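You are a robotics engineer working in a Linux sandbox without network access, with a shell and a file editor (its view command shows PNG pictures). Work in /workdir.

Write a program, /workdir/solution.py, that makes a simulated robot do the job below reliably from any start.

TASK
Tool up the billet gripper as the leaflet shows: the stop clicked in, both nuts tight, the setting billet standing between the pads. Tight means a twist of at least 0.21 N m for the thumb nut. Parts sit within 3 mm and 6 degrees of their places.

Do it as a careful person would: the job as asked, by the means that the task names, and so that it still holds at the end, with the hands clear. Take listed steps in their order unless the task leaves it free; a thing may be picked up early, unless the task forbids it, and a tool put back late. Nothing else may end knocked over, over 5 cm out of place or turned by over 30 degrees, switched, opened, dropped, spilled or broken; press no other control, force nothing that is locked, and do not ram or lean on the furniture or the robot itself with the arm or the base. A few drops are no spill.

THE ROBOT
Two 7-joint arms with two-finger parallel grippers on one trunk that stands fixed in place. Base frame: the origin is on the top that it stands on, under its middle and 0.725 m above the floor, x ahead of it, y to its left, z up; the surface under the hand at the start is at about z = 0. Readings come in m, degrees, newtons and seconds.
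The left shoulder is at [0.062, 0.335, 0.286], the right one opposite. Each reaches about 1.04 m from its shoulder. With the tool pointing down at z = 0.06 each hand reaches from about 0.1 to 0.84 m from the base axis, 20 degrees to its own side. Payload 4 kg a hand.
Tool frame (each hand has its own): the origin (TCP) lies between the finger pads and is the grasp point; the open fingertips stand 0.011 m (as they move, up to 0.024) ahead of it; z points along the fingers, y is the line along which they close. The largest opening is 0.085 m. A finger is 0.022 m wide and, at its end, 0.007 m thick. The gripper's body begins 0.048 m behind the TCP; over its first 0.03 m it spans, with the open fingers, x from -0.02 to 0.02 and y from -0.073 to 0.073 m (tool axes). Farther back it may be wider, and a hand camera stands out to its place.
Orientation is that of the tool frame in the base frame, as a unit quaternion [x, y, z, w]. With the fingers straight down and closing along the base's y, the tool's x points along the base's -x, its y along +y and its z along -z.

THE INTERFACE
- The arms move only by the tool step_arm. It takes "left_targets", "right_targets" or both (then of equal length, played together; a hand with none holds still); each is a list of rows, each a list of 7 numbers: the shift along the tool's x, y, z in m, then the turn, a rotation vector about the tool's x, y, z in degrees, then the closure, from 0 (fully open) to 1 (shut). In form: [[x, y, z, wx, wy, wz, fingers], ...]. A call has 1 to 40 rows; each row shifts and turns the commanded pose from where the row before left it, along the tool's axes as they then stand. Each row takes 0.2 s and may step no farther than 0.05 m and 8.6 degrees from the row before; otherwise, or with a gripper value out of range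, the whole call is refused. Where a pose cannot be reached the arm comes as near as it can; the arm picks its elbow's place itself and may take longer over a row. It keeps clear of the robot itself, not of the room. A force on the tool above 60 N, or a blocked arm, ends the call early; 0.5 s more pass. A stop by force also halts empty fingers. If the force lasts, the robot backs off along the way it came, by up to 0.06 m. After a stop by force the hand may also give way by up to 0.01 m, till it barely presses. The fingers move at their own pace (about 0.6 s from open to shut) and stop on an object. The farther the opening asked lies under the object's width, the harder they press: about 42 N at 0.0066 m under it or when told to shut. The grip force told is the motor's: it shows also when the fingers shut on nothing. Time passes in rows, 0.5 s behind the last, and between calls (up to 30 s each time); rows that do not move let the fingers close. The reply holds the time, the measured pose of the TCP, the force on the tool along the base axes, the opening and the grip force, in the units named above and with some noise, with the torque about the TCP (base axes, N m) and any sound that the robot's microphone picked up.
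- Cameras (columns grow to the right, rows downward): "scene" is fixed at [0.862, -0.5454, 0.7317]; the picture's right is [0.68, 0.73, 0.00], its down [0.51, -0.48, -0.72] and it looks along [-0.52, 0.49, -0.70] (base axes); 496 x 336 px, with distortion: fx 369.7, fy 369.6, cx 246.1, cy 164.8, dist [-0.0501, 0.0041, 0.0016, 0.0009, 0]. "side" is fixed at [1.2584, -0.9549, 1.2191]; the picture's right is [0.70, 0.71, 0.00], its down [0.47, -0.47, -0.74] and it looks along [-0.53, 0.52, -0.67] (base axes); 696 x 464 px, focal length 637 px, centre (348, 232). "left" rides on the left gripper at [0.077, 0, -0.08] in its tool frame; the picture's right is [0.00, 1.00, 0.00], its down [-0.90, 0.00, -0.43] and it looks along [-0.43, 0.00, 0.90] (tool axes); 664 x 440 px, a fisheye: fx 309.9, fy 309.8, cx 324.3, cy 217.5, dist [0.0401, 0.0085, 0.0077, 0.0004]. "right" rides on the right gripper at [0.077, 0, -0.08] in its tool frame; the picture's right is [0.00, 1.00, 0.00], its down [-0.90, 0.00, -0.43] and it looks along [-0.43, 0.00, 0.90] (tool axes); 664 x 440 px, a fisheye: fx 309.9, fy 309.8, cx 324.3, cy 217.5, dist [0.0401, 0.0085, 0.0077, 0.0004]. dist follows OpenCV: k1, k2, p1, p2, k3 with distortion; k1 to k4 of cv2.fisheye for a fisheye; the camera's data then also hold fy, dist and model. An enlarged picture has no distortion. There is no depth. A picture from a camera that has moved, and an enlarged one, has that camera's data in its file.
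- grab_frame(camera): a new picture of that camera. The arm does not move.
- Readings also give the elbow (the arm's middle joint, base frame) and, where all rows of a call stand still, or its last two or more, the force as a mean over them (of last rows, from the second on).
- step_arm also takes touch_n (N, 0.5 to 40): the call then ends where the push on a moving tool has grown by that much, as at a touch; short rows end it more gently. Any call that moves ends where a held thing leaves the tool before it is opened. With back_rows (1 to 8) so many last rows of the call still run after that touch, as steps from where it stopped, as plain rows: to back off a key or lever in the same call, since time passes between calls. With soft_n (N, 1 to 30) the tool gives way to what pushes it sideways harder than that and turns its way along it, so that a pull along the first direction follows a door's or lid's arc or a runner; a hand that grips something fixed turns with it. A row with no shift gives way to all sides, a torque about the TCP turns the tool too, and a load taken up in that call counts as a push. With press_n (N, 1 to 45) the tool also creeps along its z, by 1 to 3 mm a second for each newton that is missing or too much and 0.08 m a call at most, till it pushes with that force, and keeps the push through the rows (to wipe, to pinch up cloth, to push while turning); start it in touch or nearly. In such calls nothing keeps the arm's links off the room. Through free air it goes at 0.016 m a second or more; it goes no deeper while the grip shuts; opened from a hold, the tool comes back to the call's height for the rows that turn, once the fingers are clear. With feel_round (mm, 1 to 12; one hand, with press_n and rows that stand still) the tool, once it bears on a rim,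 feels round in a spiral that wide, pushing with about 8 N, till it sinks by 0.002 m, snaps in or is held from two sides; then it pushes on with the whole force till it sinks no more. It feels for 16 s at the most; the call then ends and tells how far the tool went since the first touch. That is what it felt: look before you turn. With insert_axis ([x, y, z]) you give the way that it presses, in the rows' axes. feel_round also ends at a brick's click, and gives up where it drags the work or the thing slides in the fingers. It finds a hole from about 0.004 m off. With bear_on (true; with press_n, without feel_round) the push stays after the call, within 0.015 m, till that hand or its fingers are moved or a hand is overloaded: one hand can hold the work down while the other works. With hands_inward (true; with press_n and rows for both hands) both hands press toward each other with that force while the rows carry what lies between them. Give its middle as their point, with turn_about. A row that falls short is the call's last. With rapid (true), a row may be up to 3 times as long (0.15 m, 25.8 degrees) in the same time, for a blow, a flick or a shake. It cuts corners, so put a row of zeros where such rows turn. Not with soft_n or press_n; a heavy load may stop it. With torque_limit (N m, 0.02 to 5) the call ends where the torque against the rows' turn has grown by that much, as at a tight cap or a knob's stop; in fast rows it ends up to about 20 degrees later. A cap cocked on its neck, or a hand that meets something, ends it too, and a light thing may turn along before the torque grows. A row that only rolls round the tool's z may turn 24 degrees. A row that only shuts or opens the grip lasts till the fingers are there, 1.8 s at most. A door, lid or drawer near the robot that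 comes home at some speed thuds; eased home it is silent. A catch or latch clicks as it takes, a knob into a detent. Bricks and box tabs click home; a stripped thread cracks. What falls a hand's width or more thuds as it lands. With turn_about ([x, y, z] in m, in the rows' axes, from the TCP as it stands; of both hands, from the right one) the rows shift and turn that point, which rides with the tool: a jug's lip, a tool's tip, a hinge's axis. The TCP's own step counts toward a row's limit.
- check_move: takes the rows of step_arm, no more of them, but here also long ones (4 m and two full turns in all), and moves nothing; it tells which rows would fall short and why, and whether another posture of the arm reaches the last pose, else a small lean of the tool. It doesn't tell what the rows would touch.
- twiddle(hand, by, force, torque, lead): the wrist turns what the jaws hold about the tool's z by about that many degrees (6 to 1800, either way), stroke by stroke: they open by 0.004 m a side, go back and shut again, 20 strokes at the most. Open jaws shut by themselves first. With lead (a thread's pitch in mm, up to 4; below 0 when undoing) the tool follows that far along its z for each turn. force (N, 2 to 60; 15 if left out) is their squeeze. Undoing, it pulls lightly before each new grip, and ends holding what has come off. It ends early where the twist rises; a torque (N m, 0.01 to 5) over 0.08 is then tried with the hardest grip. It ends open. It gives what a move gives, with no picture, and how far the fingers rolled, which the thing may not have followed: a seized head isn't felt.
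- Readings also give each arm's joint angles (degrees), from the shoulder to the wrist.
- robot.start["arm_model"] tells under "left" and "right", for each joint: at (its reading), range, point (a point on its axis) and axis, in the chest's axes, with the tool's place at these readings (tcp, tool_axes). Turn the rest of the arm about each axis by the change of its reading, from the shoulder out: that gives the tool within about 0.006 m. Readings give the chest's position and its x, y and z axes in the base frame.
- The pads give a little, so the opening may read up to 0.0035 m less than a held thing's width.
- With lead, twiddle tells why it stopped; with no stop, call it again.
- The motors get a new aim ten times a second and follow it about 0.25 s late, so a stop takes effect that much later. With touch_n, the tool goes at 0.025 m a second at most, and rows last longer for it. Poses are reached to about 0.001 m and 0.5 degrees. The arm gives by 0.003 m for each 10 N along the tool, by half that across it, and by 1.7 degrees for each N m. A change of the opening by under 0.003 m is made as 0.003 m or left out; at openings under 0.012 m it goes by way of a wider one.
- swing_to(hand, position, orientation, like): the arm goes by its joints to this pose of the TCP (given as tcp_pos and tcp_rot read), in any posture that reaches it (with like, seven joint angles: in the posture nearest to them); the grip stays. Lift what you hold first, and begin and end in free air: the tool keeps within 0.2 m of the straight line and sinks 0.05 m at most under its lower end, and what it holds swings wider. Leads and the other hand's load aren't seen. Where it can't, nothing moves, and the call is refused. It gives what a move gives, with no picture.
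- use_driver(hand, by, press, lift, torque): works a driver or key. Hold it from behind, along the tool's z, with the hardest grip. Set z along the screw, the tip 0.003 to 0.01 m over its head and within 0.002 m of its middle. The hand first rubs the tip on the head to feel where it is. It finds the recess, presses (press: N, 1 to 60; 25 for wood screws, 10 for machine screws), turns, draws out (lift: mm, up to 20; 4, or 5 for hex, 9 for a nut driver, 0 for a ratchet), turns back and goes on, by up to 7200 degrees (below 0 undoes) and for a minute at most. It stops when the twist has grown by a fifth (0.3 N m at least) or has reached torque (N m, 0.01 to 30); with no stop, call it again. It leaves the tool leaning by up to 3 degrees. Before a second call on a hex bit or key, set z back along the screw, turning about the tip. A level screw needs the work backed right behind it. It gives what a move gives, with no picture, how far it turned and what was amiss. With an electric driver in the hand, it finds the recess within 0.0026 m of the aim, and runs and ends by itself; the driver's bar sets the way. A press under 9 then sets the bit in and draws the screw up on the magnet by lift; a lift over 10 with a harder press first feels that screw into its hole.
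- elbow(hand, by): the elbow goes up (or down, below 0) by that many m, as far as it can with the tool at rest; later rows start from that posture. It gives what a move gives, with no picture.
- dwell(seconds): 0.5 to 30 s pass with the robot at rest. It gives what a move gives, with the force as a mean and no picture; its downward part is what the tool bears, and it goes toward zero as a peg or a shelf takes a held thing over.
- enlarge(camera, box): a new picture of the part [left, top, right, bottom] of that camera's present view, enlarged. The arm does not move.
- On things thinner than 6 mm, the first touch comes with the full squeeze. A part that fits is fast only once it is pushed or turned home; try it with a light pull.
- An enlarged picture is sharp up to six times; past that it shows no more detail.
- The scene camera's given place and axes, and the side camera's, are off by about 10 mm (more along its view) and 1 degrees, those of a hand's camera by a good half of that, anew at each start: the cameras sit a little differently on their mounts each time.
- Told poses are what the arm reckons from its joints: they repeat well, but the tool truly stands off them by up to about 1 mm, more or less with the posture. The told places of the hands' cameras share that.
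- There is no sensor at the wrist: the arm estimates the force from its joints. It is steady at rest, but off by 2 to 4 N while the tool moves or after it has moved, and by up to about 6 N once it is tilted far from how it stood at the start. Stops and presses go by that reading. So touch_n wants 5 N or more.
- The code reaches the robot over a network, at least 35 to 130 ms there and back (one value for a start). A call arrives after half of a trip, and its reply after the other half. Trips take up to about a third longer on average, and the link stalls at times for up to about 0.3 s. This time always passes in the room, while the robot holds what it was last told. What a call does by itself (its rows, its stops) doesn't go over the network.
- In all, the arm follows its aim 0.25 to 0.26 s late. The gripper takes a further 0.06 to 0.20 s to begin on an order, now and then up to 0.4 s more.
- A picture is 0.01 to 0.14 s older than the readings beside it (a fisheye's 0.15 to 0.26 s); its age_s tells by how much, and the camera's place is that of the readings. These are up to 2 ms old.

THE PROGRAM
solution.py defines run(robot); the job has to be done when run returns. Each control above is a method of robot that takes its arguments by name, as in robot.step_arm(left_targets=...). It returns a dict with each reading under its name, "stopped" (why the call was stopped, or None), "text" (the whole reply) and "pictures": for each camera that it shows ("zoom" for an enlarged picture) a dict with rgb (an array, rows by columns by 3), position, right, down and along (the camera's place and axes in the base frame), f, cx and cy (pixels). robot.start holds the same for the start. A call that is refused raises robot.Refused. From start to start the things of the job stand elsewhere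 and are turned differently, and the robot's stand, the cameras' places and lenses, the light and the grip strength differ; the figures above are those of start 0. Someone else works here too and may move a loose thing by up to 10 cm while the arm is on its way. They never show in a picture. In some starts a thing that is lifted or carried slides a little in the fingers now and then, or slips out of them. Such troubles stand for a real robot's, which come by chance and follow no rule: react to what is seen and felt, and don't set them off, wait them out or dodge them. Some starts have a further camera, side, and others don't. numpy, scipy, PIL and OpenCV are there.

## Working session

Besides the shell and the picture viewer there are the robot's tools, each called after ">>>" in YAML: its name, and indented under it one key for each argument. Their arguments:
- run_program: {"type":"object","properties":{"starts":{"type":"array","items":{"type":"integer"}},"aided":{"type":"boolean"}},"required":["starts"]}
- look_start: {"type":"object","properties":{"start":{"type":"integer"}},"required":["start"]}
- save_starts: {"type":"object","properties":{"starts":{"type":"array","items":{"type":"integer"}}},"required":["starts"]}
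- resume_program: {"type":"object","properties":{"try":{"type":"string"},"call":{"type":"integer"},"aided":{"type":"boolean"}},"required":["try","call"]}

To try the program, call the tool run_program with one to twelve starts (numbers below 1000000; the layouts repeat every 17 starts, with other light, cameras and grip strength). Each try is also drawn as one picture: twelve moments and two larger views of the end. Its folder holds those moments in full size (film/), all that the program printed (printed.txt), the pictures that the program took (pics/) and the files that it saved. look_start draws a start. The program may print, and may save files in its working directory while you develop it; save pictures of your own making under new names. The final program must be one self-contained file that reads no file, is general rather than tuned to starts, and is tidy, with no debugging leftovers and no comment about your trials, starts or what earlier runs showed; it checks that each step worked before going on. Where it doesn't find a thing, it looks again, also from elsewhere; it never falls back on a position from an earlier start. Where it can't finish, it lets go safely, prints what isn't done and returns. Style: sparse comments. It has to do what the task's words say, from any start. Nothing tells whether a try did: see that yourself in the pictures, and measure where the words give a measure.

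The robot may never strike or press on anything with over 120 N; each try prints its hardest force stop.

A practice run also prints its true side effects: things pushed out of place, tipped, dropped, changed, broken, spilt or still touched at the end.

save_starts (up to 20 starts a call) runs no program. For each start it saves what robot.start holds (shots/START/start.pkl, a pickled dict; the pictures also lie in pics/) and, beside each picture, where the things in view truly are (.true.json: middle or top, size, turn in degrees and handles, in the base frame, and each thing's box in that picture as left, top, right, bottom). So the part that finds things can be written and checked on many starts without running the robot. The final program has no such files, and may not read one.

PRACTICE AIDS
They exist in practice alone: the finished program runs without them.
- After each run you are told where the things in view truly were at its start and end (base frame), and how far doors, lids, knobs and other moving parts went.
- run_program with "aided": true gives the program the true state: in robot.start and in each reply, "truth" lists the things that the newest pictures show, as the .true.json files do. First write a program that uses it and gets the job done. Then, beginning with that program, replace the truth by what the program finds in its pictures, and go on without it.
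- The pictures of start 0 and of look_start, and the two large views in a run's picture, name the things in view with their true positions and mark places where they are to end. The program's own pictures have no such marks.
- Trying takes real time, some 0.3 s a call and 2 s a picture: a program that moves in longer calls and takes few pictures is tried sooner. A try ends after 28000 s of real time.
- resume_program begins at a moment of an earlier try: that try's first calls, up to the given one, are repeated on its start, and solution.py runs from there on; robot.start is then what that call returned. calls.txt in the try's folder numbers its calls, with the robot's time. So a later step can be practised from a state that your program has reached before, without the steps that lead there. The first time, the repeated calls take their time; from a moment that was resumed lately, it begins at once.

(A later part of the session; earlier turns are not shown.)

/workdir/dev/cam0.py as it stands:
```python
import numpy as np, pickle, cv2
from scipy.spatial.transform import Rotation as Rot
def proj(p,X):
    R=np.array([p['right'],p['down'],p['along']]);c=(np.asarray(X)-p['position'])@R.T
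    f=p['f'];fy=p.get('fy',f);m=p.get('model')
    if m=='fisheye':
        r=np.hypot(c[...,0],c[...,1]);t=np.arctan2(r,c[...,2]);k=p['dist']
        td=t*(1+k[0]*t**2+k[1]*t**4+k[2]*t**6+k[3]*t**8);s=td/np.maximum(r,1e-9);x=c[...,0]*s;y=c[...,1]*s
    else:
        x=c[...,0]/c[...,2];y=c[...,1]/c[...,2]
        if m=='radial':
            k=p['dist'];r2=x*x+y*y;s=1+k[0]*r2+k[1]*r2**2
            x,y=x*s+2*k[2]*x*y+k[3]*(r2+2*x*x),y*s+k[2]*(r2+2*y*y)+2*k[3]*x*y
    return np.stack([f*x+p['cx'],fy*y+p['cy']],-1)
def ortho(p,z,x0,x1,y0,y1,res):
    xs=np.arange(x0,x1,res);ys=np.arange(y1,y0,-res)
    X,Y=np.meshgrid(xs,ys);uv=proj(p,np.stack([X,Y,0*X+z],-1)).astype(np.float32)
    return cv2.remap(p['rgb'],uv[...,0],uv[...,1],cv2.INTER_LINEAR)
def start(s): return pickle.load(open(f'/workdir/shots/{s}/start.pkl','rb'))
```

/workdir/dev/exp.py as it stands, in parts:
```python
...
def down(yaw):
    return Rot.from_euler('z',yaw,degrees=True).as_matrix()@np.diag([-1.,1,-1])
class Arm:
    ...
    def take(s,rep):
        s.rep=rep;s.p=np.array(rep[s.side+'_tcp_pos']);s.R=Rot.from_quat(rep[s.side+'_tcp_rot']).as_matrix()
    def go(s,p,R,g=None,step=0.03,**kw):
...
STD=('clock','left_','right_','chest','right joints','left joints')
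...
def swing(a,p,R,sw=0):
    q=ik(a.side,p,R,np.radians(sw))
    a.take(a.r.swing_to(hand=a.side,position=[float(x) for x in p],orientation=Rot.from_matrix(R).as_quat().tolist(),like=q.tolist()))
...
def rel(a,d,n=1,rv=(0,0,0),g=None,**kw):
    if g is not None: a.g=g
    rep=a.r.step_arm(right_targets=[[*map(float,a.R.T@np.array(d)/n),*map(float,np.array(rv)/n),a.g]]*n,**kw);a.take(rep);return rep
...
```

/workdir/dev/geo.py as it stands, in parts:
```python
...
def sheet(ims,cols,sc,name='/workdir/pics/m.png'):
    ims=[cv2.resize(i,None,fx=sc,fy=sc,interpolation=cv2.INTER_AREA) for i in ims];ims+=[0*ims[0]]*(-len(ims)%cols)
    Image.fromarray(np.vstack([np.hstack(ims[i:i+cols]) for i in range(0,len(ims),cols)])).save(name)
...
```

```bash
cd /workdir; d=$(ls -d runs/* | tail -1); echo $d; cat $d/printed.txt | cut -c1-320
```

```text
runs/007_start1
dn 219.4 p [  0.64  -0.09 -11.69] F [0.1, -0.1, 0.1] M [-0.01, -0.18, -0.15] w 0.0435 0.1 q7 -38.6 | None []
tw 284.8 p [  0.64   0.11 -12.49] F [-0.4, 0.7, 1.0] M [-0.09, 0.04, -0.3] w 0.0424 0.1 q7 -24.0 | the twist at the wrist rose to the torque asked for ['fingers rolled: 700.0', 'strokes: 7', 'stopped: the twist at the wrist rose to the torque asked for']
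[([0.462, -0.068, 0.091], 1.0), ([0.485, -0.068, 0.086], 53.0)]
tw 0.15 297.7 p [  0.64   0.11 -12.49] F [-1.3, 1.1, 0.8] M [0.0, -0.27, -0.19] w 0.0424 0.0 q7 -30.7 | the twist at the wrist rose to the torque asked for ['fingers rolled: 2.0', 'strokes: 2', 'stopped: the twist at the wrist rose to the torque asked for']
[([0.462, -0.068, 0.091], 1.0), ([0.485, -0.068, 0.085], 45.0)]
tw 0.25 310.5 p [  0.64   0.11 -12.59] F [-0.7, 0.6, -0.1] M [0.02, -0.31, -0.06] w 0.0424 0.0 q7 -37.1 | the twist at the wrist rose to the torque asked for ['fingers rolled: 2.0', 'strokes: 2', 'stopped: the twist at the wrist rose to the torque asked for']
[([0.462, -0.068, 0.091], 1.0), ([0.485, -0.068, 0.085], 37.0)]
tw 0.35 323.3 p [  0.94   0.01 -12.79] F [-0.7, 1.0, 0.9] M [-0.16, -0.09, -0.07] w 0.0424 0.0 q7 -41.4 | the twist at the wrist rose to the torque asked for ['fingers rolled: 1.0', 'strokes: 2', 'stopped: the twist at the wrist rose to the torque asked for']
[([0.462, -0.068, 0.091], 1.0), ([0.485, -0.068, 0.085], 33.0)]
tw 0.45 332.3 p [  1.04  -0.39 -12.69] F [-0.4, 1.3, 1.5] M [-0.05, 0.02, -0.01] w 0.0424 0.0 q7 -91.1 | None ['fingers rolled: 60.0', 'strokes: 1']
[([0.462, -0.068, 0.091], 1.0), ([0.485, -0.068, 0.085], 33.0)]
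tw 0.6 341.3 p [  0.94   0.11 -12.79] F [-0.4, 0.3, -0.4] M [-0.12, -0.19, -0.14] w 0.0424 0.2 q7 -141.1 | None ['fingers rolled: 60.0', 'strokes: 1']
[([0.462, -0.068, 0.091], 1.0), ([0.485, -0.068, 0.085], 32.0)]
tw 0.8 355.6 p [  0.84  -0.69 -12.79] F [-1.4, 0.5, 0.3] M [-0.21, -0.21, -0.25] w 0.0424 0.2 q7 -139.7 | None ['fingers rolled: 60.0', 'strokes: 2']
[([0.462, -0.068, 0.091], 1.0), ([0.485, -0.068, 0.085], 32.0)]
tw 1.2 370.2 p [  0.44   0.01 -11.79] F [-1.1, 0.7, 0.7] M [-0.13, -0.36, -0.23] w 0.0428 0.0 q7 -139.3 | None ['fingers rolled: 60.0', 'strokes: 2']
[([0.462, -0.068, 0.091], 1.0), ([0.485, -0.068, 0.085], 31.0)]
```

```bash
cd /workdir
cat dev/exp.py > solution.py; cat >> solution.py <<'EOF'
def run(robot):
    a=Arm(robot,'right');l=Arm(robot,'left')
    t=time.time()
    l.go([*l.p[:2],.40],l.R);a.go([*a.p[:2],max(a.p[2],.35)],a.R)
    swing(l,[0.45,0.28,0.42],down(20),-5)
    rel(a,[0,0,0],g=1);gf=a.rep['right_gripper_force'];rel(a,[0,0,0],g=0)
    out=[]
    for x,y,yaw in((.2,.12,0),(.58,-.1,270),(.27,-.1,270),(.2,.12,180),(.27,-.1,90),(.58,-.1,90)):
        swing(a,[x,y,.33],down(yaw));ex=[l for l in a.rep['text'].split('\n') if not l.startswith(STD)]
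        if ex: print(ex)
        a.take(robot.dwell(seconds=.5))
        out.append((dict(robot.grab_frame(camera='right')['pictures']['right']),{k:v for k,v in a.rep.items() if k.startswith('right')}))
    pickle.dump(out,open('views.pkl','wb'))
    print(' '*2000,'grip',gf,time.time()-t)
EOF
```

```text
(no output)
```

>>> run_program:
  starts: [17,19,21,22,29,33]
  aided: true

```text
start 17: the program ran to its end; ended at 39 s after 23 calls; force stops 0; side effects: none; picture: runs/008_start17/film.png
truly, at the start (base frame, m): gripper finger middle [0.32, -0.137, 0.026], turned -145.0 degrees; jaw pad middle [0.266, -0.043, 0.027], turned 171.0 degrees; gripper finger middle [0.626, -0.021, 0.026], turned 73.0 degrees; jaw pad middle [0.536, -0.056, 0.027], turned 171.0 degrees; setting billet middle [0.736, -0.151, 0.04], turned -142.0 degrees; thumb nut middle [0.244, -0.157, 0.009], turned 54.0 degrees; thumb nut middle [0.492, -0.14, 0.009], turned 124.0 degrees; end stop middle [0.117, -0.154, 0.015], turned 69.0 degrees; leaflet middle [0.501, 0.25, 0.133], turned -16.0 degrees
truly, at the end (base frame, m): gripper finger middle [0.32, -0.137, 0.026], turned -145.0 degrees; jaw pad middle [0.266, -0.043, 0.027], turned 171.0 degrees; gripper finger middle [0.626, -0.021, 0.026], turned 73.0 degrees; jaw pad middle [0.536, -0.056, 0.027], turned 171.0 degrees; setting billet middle [0.736, -0.151, 0.04], turned -142.0 degrees; thumb nut middle [0.244, -0.157, 0.009], turned 54.0 degrees; thumb nut middle [0.492, -0.14, 0.009], turned 124.0 degrees; end stop middle [0.117, -0.154, 0.015], turned 69.0 degrees; leaflet middle [0.501, 0.25, 0.133], turned -16.0 degrees
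go [0.45 0.07 0.4 ] err [ 0.  -0.1  0.4] [0. 0. 0.] None [24.4, 23.2, -15.3, 60.9, 6.0, 96.6, 142.2] 0.8
go [ 0.39 -0.25  0.37] err [0. 0. 0.] [0. 0. 0.] None [125.7, -31.2, 74.3, 93.2, 30.1, 95.2, 129.2] 1.6
                                                                                                                                                                                                                                                                                                                                                                                                                                                                                                                                                                                                                                                                                                                                                                                                                                                                                                                                                                                                                                                                                                                                                                                                                                                                                                                                                                                                                                                                                                                                                                                                                                                                                                                                                                                                                                                                                                                                                                                                                                                                                 grip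 21.8 55.52362823486328

start 19: the program ran to its end; ended at 49 s after 23 calls; force stops 0; side effects: none; picture: runs/008_start19/film.png
truly, at the start (base frame, m): gripper finger middle [0.247, -0.101, 0.026], turned -172.0 degrees; jaw pad middle [0.086, 0.114, 0.027], turned 146.0 degrees; gripper finger middle [0.367, -0.208, 0.026], turned -132.0 degrees; jaw pad middle [0.12, -0.039, 0.027], turned 8.0 degrees; setting billet middle [0.215, -0.23, 0.04], turned -94.0 degrees; thumb nut middle [0.262, 0.231, 0.009], turned 10.0 degrees; thumb nut middle [0.158, -0.152, 0.009], turned 146.0 degrees; end stop middle [0.342, 0.272, 0.015], turned 23.0 degrees; leaflet middle [0.547, 0.081, 0.133], turned -69.0 degrees; red scrap tray middle [0.268, -0.5, 0.015], turned -90.0 degrees; leaflet middle [0.559, -0.75, 0.133], turned -90.0 degrees; clamp flange middle [0.238, -0.8, 0.08], turned -90.0 degrees; new contact wheel middle [0.238, -0.8, 0.054], turned -90.0 degrees
truly, at the end (base frame, m): gripper finger middle [0.247, -0.101, 0.026], turned -172.0 degrees; jaw pad middle [0.086, 0.114, 0.027], turned 146.0 degrees; gripper finger middle [0.367, -0.208, 0.026], turned -132.0 degrees; jaw pad middle [0.12, -0.039, 0.027], turned 8.0 degrees; setting billet middle [0.215, -0.23, 0.04], turned -94.0 degrees; thumb nut middle [0.262, 0.231, 0.009], turned 10.0 degrees; thumb nut middle [0.158, -0.152, 0.009], turned 146.0 degrees; end stop middle [0.342, 0.272, 0.015], turned 23.0 degrees; leaflet middle [0.547, 0.081, 0.133], turned -69.0 degrees
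go [ 0.54 -0.02  0.4 ] err [-0.7  0.1 -0.3] [0. 0. 0.] None [35.6, 49.0, -1.1, 13.1, 0.9, 117.8, 144.1] 1.4
go [ 0.41 -0.47  0.35] err [0.  0.3 0.3] [0.   0.11 0.  ] None [16.3, 10.7, 48.0, 89.7, -8.1, 82.9, -147.9] 2.6
                                                                                                                                                                                                                                                                                                                                                                                                                                                                                                                                                                                                                                                                                                                                                                                                                                                                                                                                                                                                                                                                                                                                                                                                                                                                                                                                                                                                                                                                                                                                                                                                                                                                                                                                                                                                                                                                                                                                                                                                                                                                                 grip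 26.4 69.90947890281677

start 21: the program ran to its end; ended at 49 s after 23 calls; force stops 0; side effects: none; picture: runs/008_start21/film.png
truly, at the start (base frame, m): gripper finger middle [0.214, 0.168, 0.026], turned 76.0 degrees; jaw pad middle [0.093, 0.074, 0.027], turned 161.0 degrees; gripper finger middle [0.282, -0.149, 0.026], turned 107.0 degrees; jaw pad middle [0.09, -0.131, 0.027], turned -104.0 degrees; setting billet middle [0.266, -0.328, 0.04], turned -115.0 degrees; thumb nut middle [0.004, 0.198, 0.009], turned -112.0 degrees; thumb nut middle [0.21, -0.197, 0.009], turned -30.0 degrees; end stop middle [0.241, 0.273, 0.015], turned 10.0 degrees; leaflet middle [0.476, -0.054, 0.133], turned -97.0 degrees; red scrap tray middle [0.218, -0.55, 0.015], turned -90.0 degrees; leaflet middle [0.509, -0.8, 0.133], turned -90.0 degrees
truly, at the end (base frame, m): gripper finger middle [0.214, 0.168, 0.026], turned 76.0 degrees; jaw pad middle [0.093, 0.074, 0.027], turned 161.0 degrees; gripper finger middle [0.282, -0.149, 0.026], turned 107.0 degrees; jaw pad middle [0.09, -0.131, 0.027], turned -104.0 degrees; setting billet middle [0.266, -0.328, 0.04], turned -115.0 degrees; thumb nut middle [0.004, 0.198, 0.009], turned -112.0 degrees; thumb nut middle [0.21, -0.197, 0.009], turned -30.0 degrees; end stop middle [0.241, 0.273, 0.015], turned 10.0 degrees; leaflet middle [0.476, -0.054, 0.133], turned -97.0 degrees
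go [ 0.54 -0.02  0.4 ] err [-0.5  0.5 -0.5] [-0.11 -0.    0.  ] None [35.7, 49.1, -0.9, 12.8, 0.7, 118.0, 144.0] 1.5
go [ 0.43 -0.42  0.35] err [-0.6  0.2  0.1] [-0.    0.11  0.  ] None [43.9, 23.7, 86.3, 89.6, -23.9, 88.7, -137.4] 2.5
                                                                                                                                                                                                                                                                                                                                                                                                                                                                                                                                                                                                                                                                                                                                                                                                                                                                                                                                                                                                                                                                                                                                                                                                                                                                                                                                                                                                                                                                                                                                                                                                                                                                                                                                                                                                                                                                                                                                                                                                                                                                                 grip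 15.3 70.73098564147949

start 22: the program ran to its end; ended at 38 s after 23 calls; force stops 0; side effects: none; picture: runs/008_start22/film.png
truly, at the start (base frame, m): gripper finger middle [0.25, -0.192, 0.026], turned 162.0 degrees; jaw pad middle [0.533, -0.189, 0.027], turned 24.0 degrees; gripper finger middle [0.825, -0.004, 0.026], turned -94.0 degrees; jaw pad middle [0.637, -0.054, 0.027], turned -4.0 degrees; setting billet middle [0.743, -0.157, 0.04], turned -33.0 degrees; thumb nut middle [0.377, -0.072, 0.009], turned 117.0 degrees; thumb nut middle [0.635, -0.124, 0.009], turned -115.0 degrees; end stop middle [0.179, -0.069, 0.015], turned 65.0 degrees; leaflet middle [0.482, 0.135, 0.133], turned 6.0 degrees
truly, at the end (base frame, m): gripper finger middle [0.25, -0.192, 0.026], turned 162.0 degrees; jaw pad middle [0.533, -0.189, 0.027], turned 24.0 degrees; gripper finger middle [0.825, -0.004, 0.026], turned -94.0 degrees; jaw pad middle [0.637, -0.054, 0.027], turned -4.0 degrees; setting billet middle [0.743, -0.157, 0.04], turned -33.0 degrees; thumb nut middle [0.377, -0.072, 0.009], turned 117.0 degrees; thumb nut middle [0.635, -0.124, 0.009], turned -115.0 degrees; end stop middle [0.179, -0.069, 0.015], turned 65.0 degrees; leaflet middle [0.482, 0.135, 0.133], turned 6.0 degrees
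go [0.46 0.06 0.4 ] err [ 0.  -0.3 -0.1] [0. 0. 0.] None [28.8, 24.0, -9.8, 59.3, 3.9, 96.9, 142.6] 0.8
go [ 0.43 -0.33  0.35] err [ 0.  -0.1 -0.1] [ 0.11  0.11 -0.11] None [120.1, -35.5, 80.5, 91.4, 35.2, 94.2, 141.3] 1.8
                                                                                                                                                                                                                                                                                                                                                                                                                                                                                                                                                                                                                                                                                                                                                                                                                                                                                                                                                                                                                                                                                                                                                                                                                                                                                                                                                                                                                                                                                                                                                                                                                                                                                                                                                                                                                                                                                                                                                                                                                                                                                 grip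 35.3 59.15750551223755

start 29: the program ran to its end; ended at 38 s after 23 calls; force stops 0; side effects: none; picture: runs/008_start29/film.png
truly, at the start (base frame, m): gripper finger middle [0.307, 0.287, 0.026], turned -13.0 degrees; jaw pad middle [0.279, 0.221, 0.027], turned 95.0 degrees; gripper finger middle [0.339, -0.072, 0.026], turned -28.0 degrees; jaw pad middle [0.179, -0.033, 0.027], turned -122.0 degrees; setting billet middle [0.077, -0.074, 0.04], turned -114.0 degrees; thumb nut middle [0.077, 0.236, 0.009], turned -165.0 degrees; thumb nut middle [0.198, -0.171, 0.009], turned -69.0 degrees; end stop middle [0.231, 0.333, 0.015], turned -19.0 degrees; leaflet middle [0.564, 0.05, 0.133], turned -78.0 degrees
truly, at the end (base frame, m): gripper finger middle [0.307, 0.287, 0.026], turned -13.0 degrees; jaw pad middle [0.279, 0.221, 0.027], turned 95.0 degrees; gripper finger middle [0.339, -0.072, 0.026], turned -28.0 degrees; jaw pad middle [0.179, -0.033, 0.027], turned -122.0 degrees; setting billet middle [0.077, -0.074, 0.04], turned -114.0 degrees; thumb nut middle [0.077, 0.236, 0.009], turned -165.0 degrees; thumb nut middle [0.198, -0.171, 0.009], turned -69.0 degrees; end stop middle [0.231, 0.333, 0.015], turned -19.0 degrees; leaflet middle [0.564, 0.05, 0.133], turned -78.0 degrees
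go [0.4  0.23 0.4 ] err [ 0.2 -0.1  0.6] [-0.11  0.11  0.  ] None [-5.4, 6.1, -24.5, 83.4, 2.5, 90.8, 161.0] 1.4
go [ 0.43 -0.16  0.35] err [-0.1 -0.1  0.4] [0.11 0.11 0.  ] None [-7.7, 17.9, -44.6, 82.5, 12.5, 84.6, 143.3] 2.1
                                                                                                                                                                                                                                                                                                                                                                                                                                                                                                                                                                                                                                                                                                                                                                                                                                                                                                                                                                                                                                                                                                                                                                                                                                                                                                                                                                                                                                                                                                                                                                                                                                                                                                                                                                                                                                                                                                                                                                                                                                                                                 grip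 18.6 60.25920867919922

start 33: the program ran to its end; ended at 40 s after 23 calls; force stops 0; side effects: none; picture: runs/008_start33/film.png
truly, at the start (base frame, m): gripper finger middle [0.473, 0.049, 0.026], turned -111.0 degrees; jaw pad middle [0.362, 0.006, 0.027], turned -162.0 degrees; gripper finger middle [0.557, 0.058, 0.026], turned -72.0 degrees; jaw pad middle [0.649, 0.002, 0.027], turned 108.0 degrees; setting billet middle [0.723, 0.029, 0.04], turned -4.0 degrees; thumb nut middle [0.354, -0.066, 0.009], turned 106.0 degrees; thumb nut middle [0.628, -0.2, 0.009], turned 97.0 degrees; end stop middle [0.273, -0.215, 0.015], turned 127.0 degrees; leaflet middle [0.491, 0.267, 0.133], turned -10.0 degrees
truly, at the end (base frame, m): gripper finger middle [0.473, 0.049, 0.026], turned -111.0 degrees; jaw pad middle [0.362, 0.006, 0.027], turned -162.0 degrees; gripper finger middle [0.557, 0.058, 0.026], turned -72.0 degrees; jaw pad middle [0.649, 0.002, 0.027], turned 108.0 degrees; setting billet middle [0.723, 0.029, 0.04], turned -4.0 degrees; thumb nut middle [0.354, -0.066, 0.009], turned 106.0 degrees; thumb nut middle [0.628, -0.2, 0.009], turned 97.0 degrees; end stop middle [0.273, -0.215, 0.015], turned 127.0 degrees; leaflet middle [0.491, 0.267, 0.133], turned -10.0 degrees
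go [0.42 0.19 0.4 ] err [0.1 0.3 0.2] [-0.    0.11 -0.  ] None [-4.4, 11.9, -32.7, 78.0, 6.4, 91.9, 152.3] 1.4
go [ 0.49 -0.22  0.35] err [-0.1  0.3  0.8] [0.11 0.11 0.  ] None [-23.1, 30.3, -64.1, 74.6, 26.9, 90.8, 143.1] 2.3
                                                                                                                                                                                                                                                                                                                                                                                                                                                                                                                                                                                                                                                                                                                                                                                                                                                                                                                                                                                                                                                                                                                                                                                                                                                                                                                                                                                                                                                                                                                                                                                                                                                                                                                                                                                                                                                                                                                                                                                                                                                                                 grip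 32.4 56.93383812904358
```

```bash
cd /workdir; ls runs
```

```text
001_start0
003_start0
004_start1
005_start1
006_start1
007_start1
008_start17
008_start19
008_start21
008_start22
008_start29
008_start33
```

```bash
cd /workdir
cat > /tmp/b.py <<'EOF'
import sys;sys.path.insert(0,'dev')
from geo import *
ims=[]
for s,i in((17,2),(19,3),(21,0),(22,1),(29,3),(33,5)):
    rgb=pickle.load(open(f'runs/008_start{s}/views.pkl','rb'))[i][0]['rgb'][:330]
    L=np.log(cv2.GaussianBlur(rgb.astype(np.float32),(0,0),.7)+15);c=L[...,[0,2]]-L[...,[1]];m=np.median(c[c[...,0]<-.1],0);print(s,m,np.median(rgb[c[...,0]<-.1],0))
    H=np.histogram2d(c[...,1].ravel(),c[...,0].ravel(),165,[[-1,1],[-1,1]])[0];H=np.clip(np.log1p(H)*36,0,255).astype(np.uint8);H=cv2.resize(cv2.applyColorMap(H,cv2.COLORMAP_INFERNO)[...,::-1],(330,330));H[165,::5]=255;H[::5,165]=255
    ims.append(np.hstack([rgb,H]))
sheet(ims,2,.8)
EOF
python3 /tmp/b.py
```

```text
17 [-0.18 -0.09] [102. 125. 113.]
19 [-0.21 -0.1 ] [115. 146. 129.]
21 [-0.18 -0.1 ] [111. 137. 122.]
22 [-0.13 -0.15] [110. 127. 108.]
29 [-0.14 -0.15] [101. 119. 101.]
33 [-0.15 -0.16] [ 84. 100.  83.]
```

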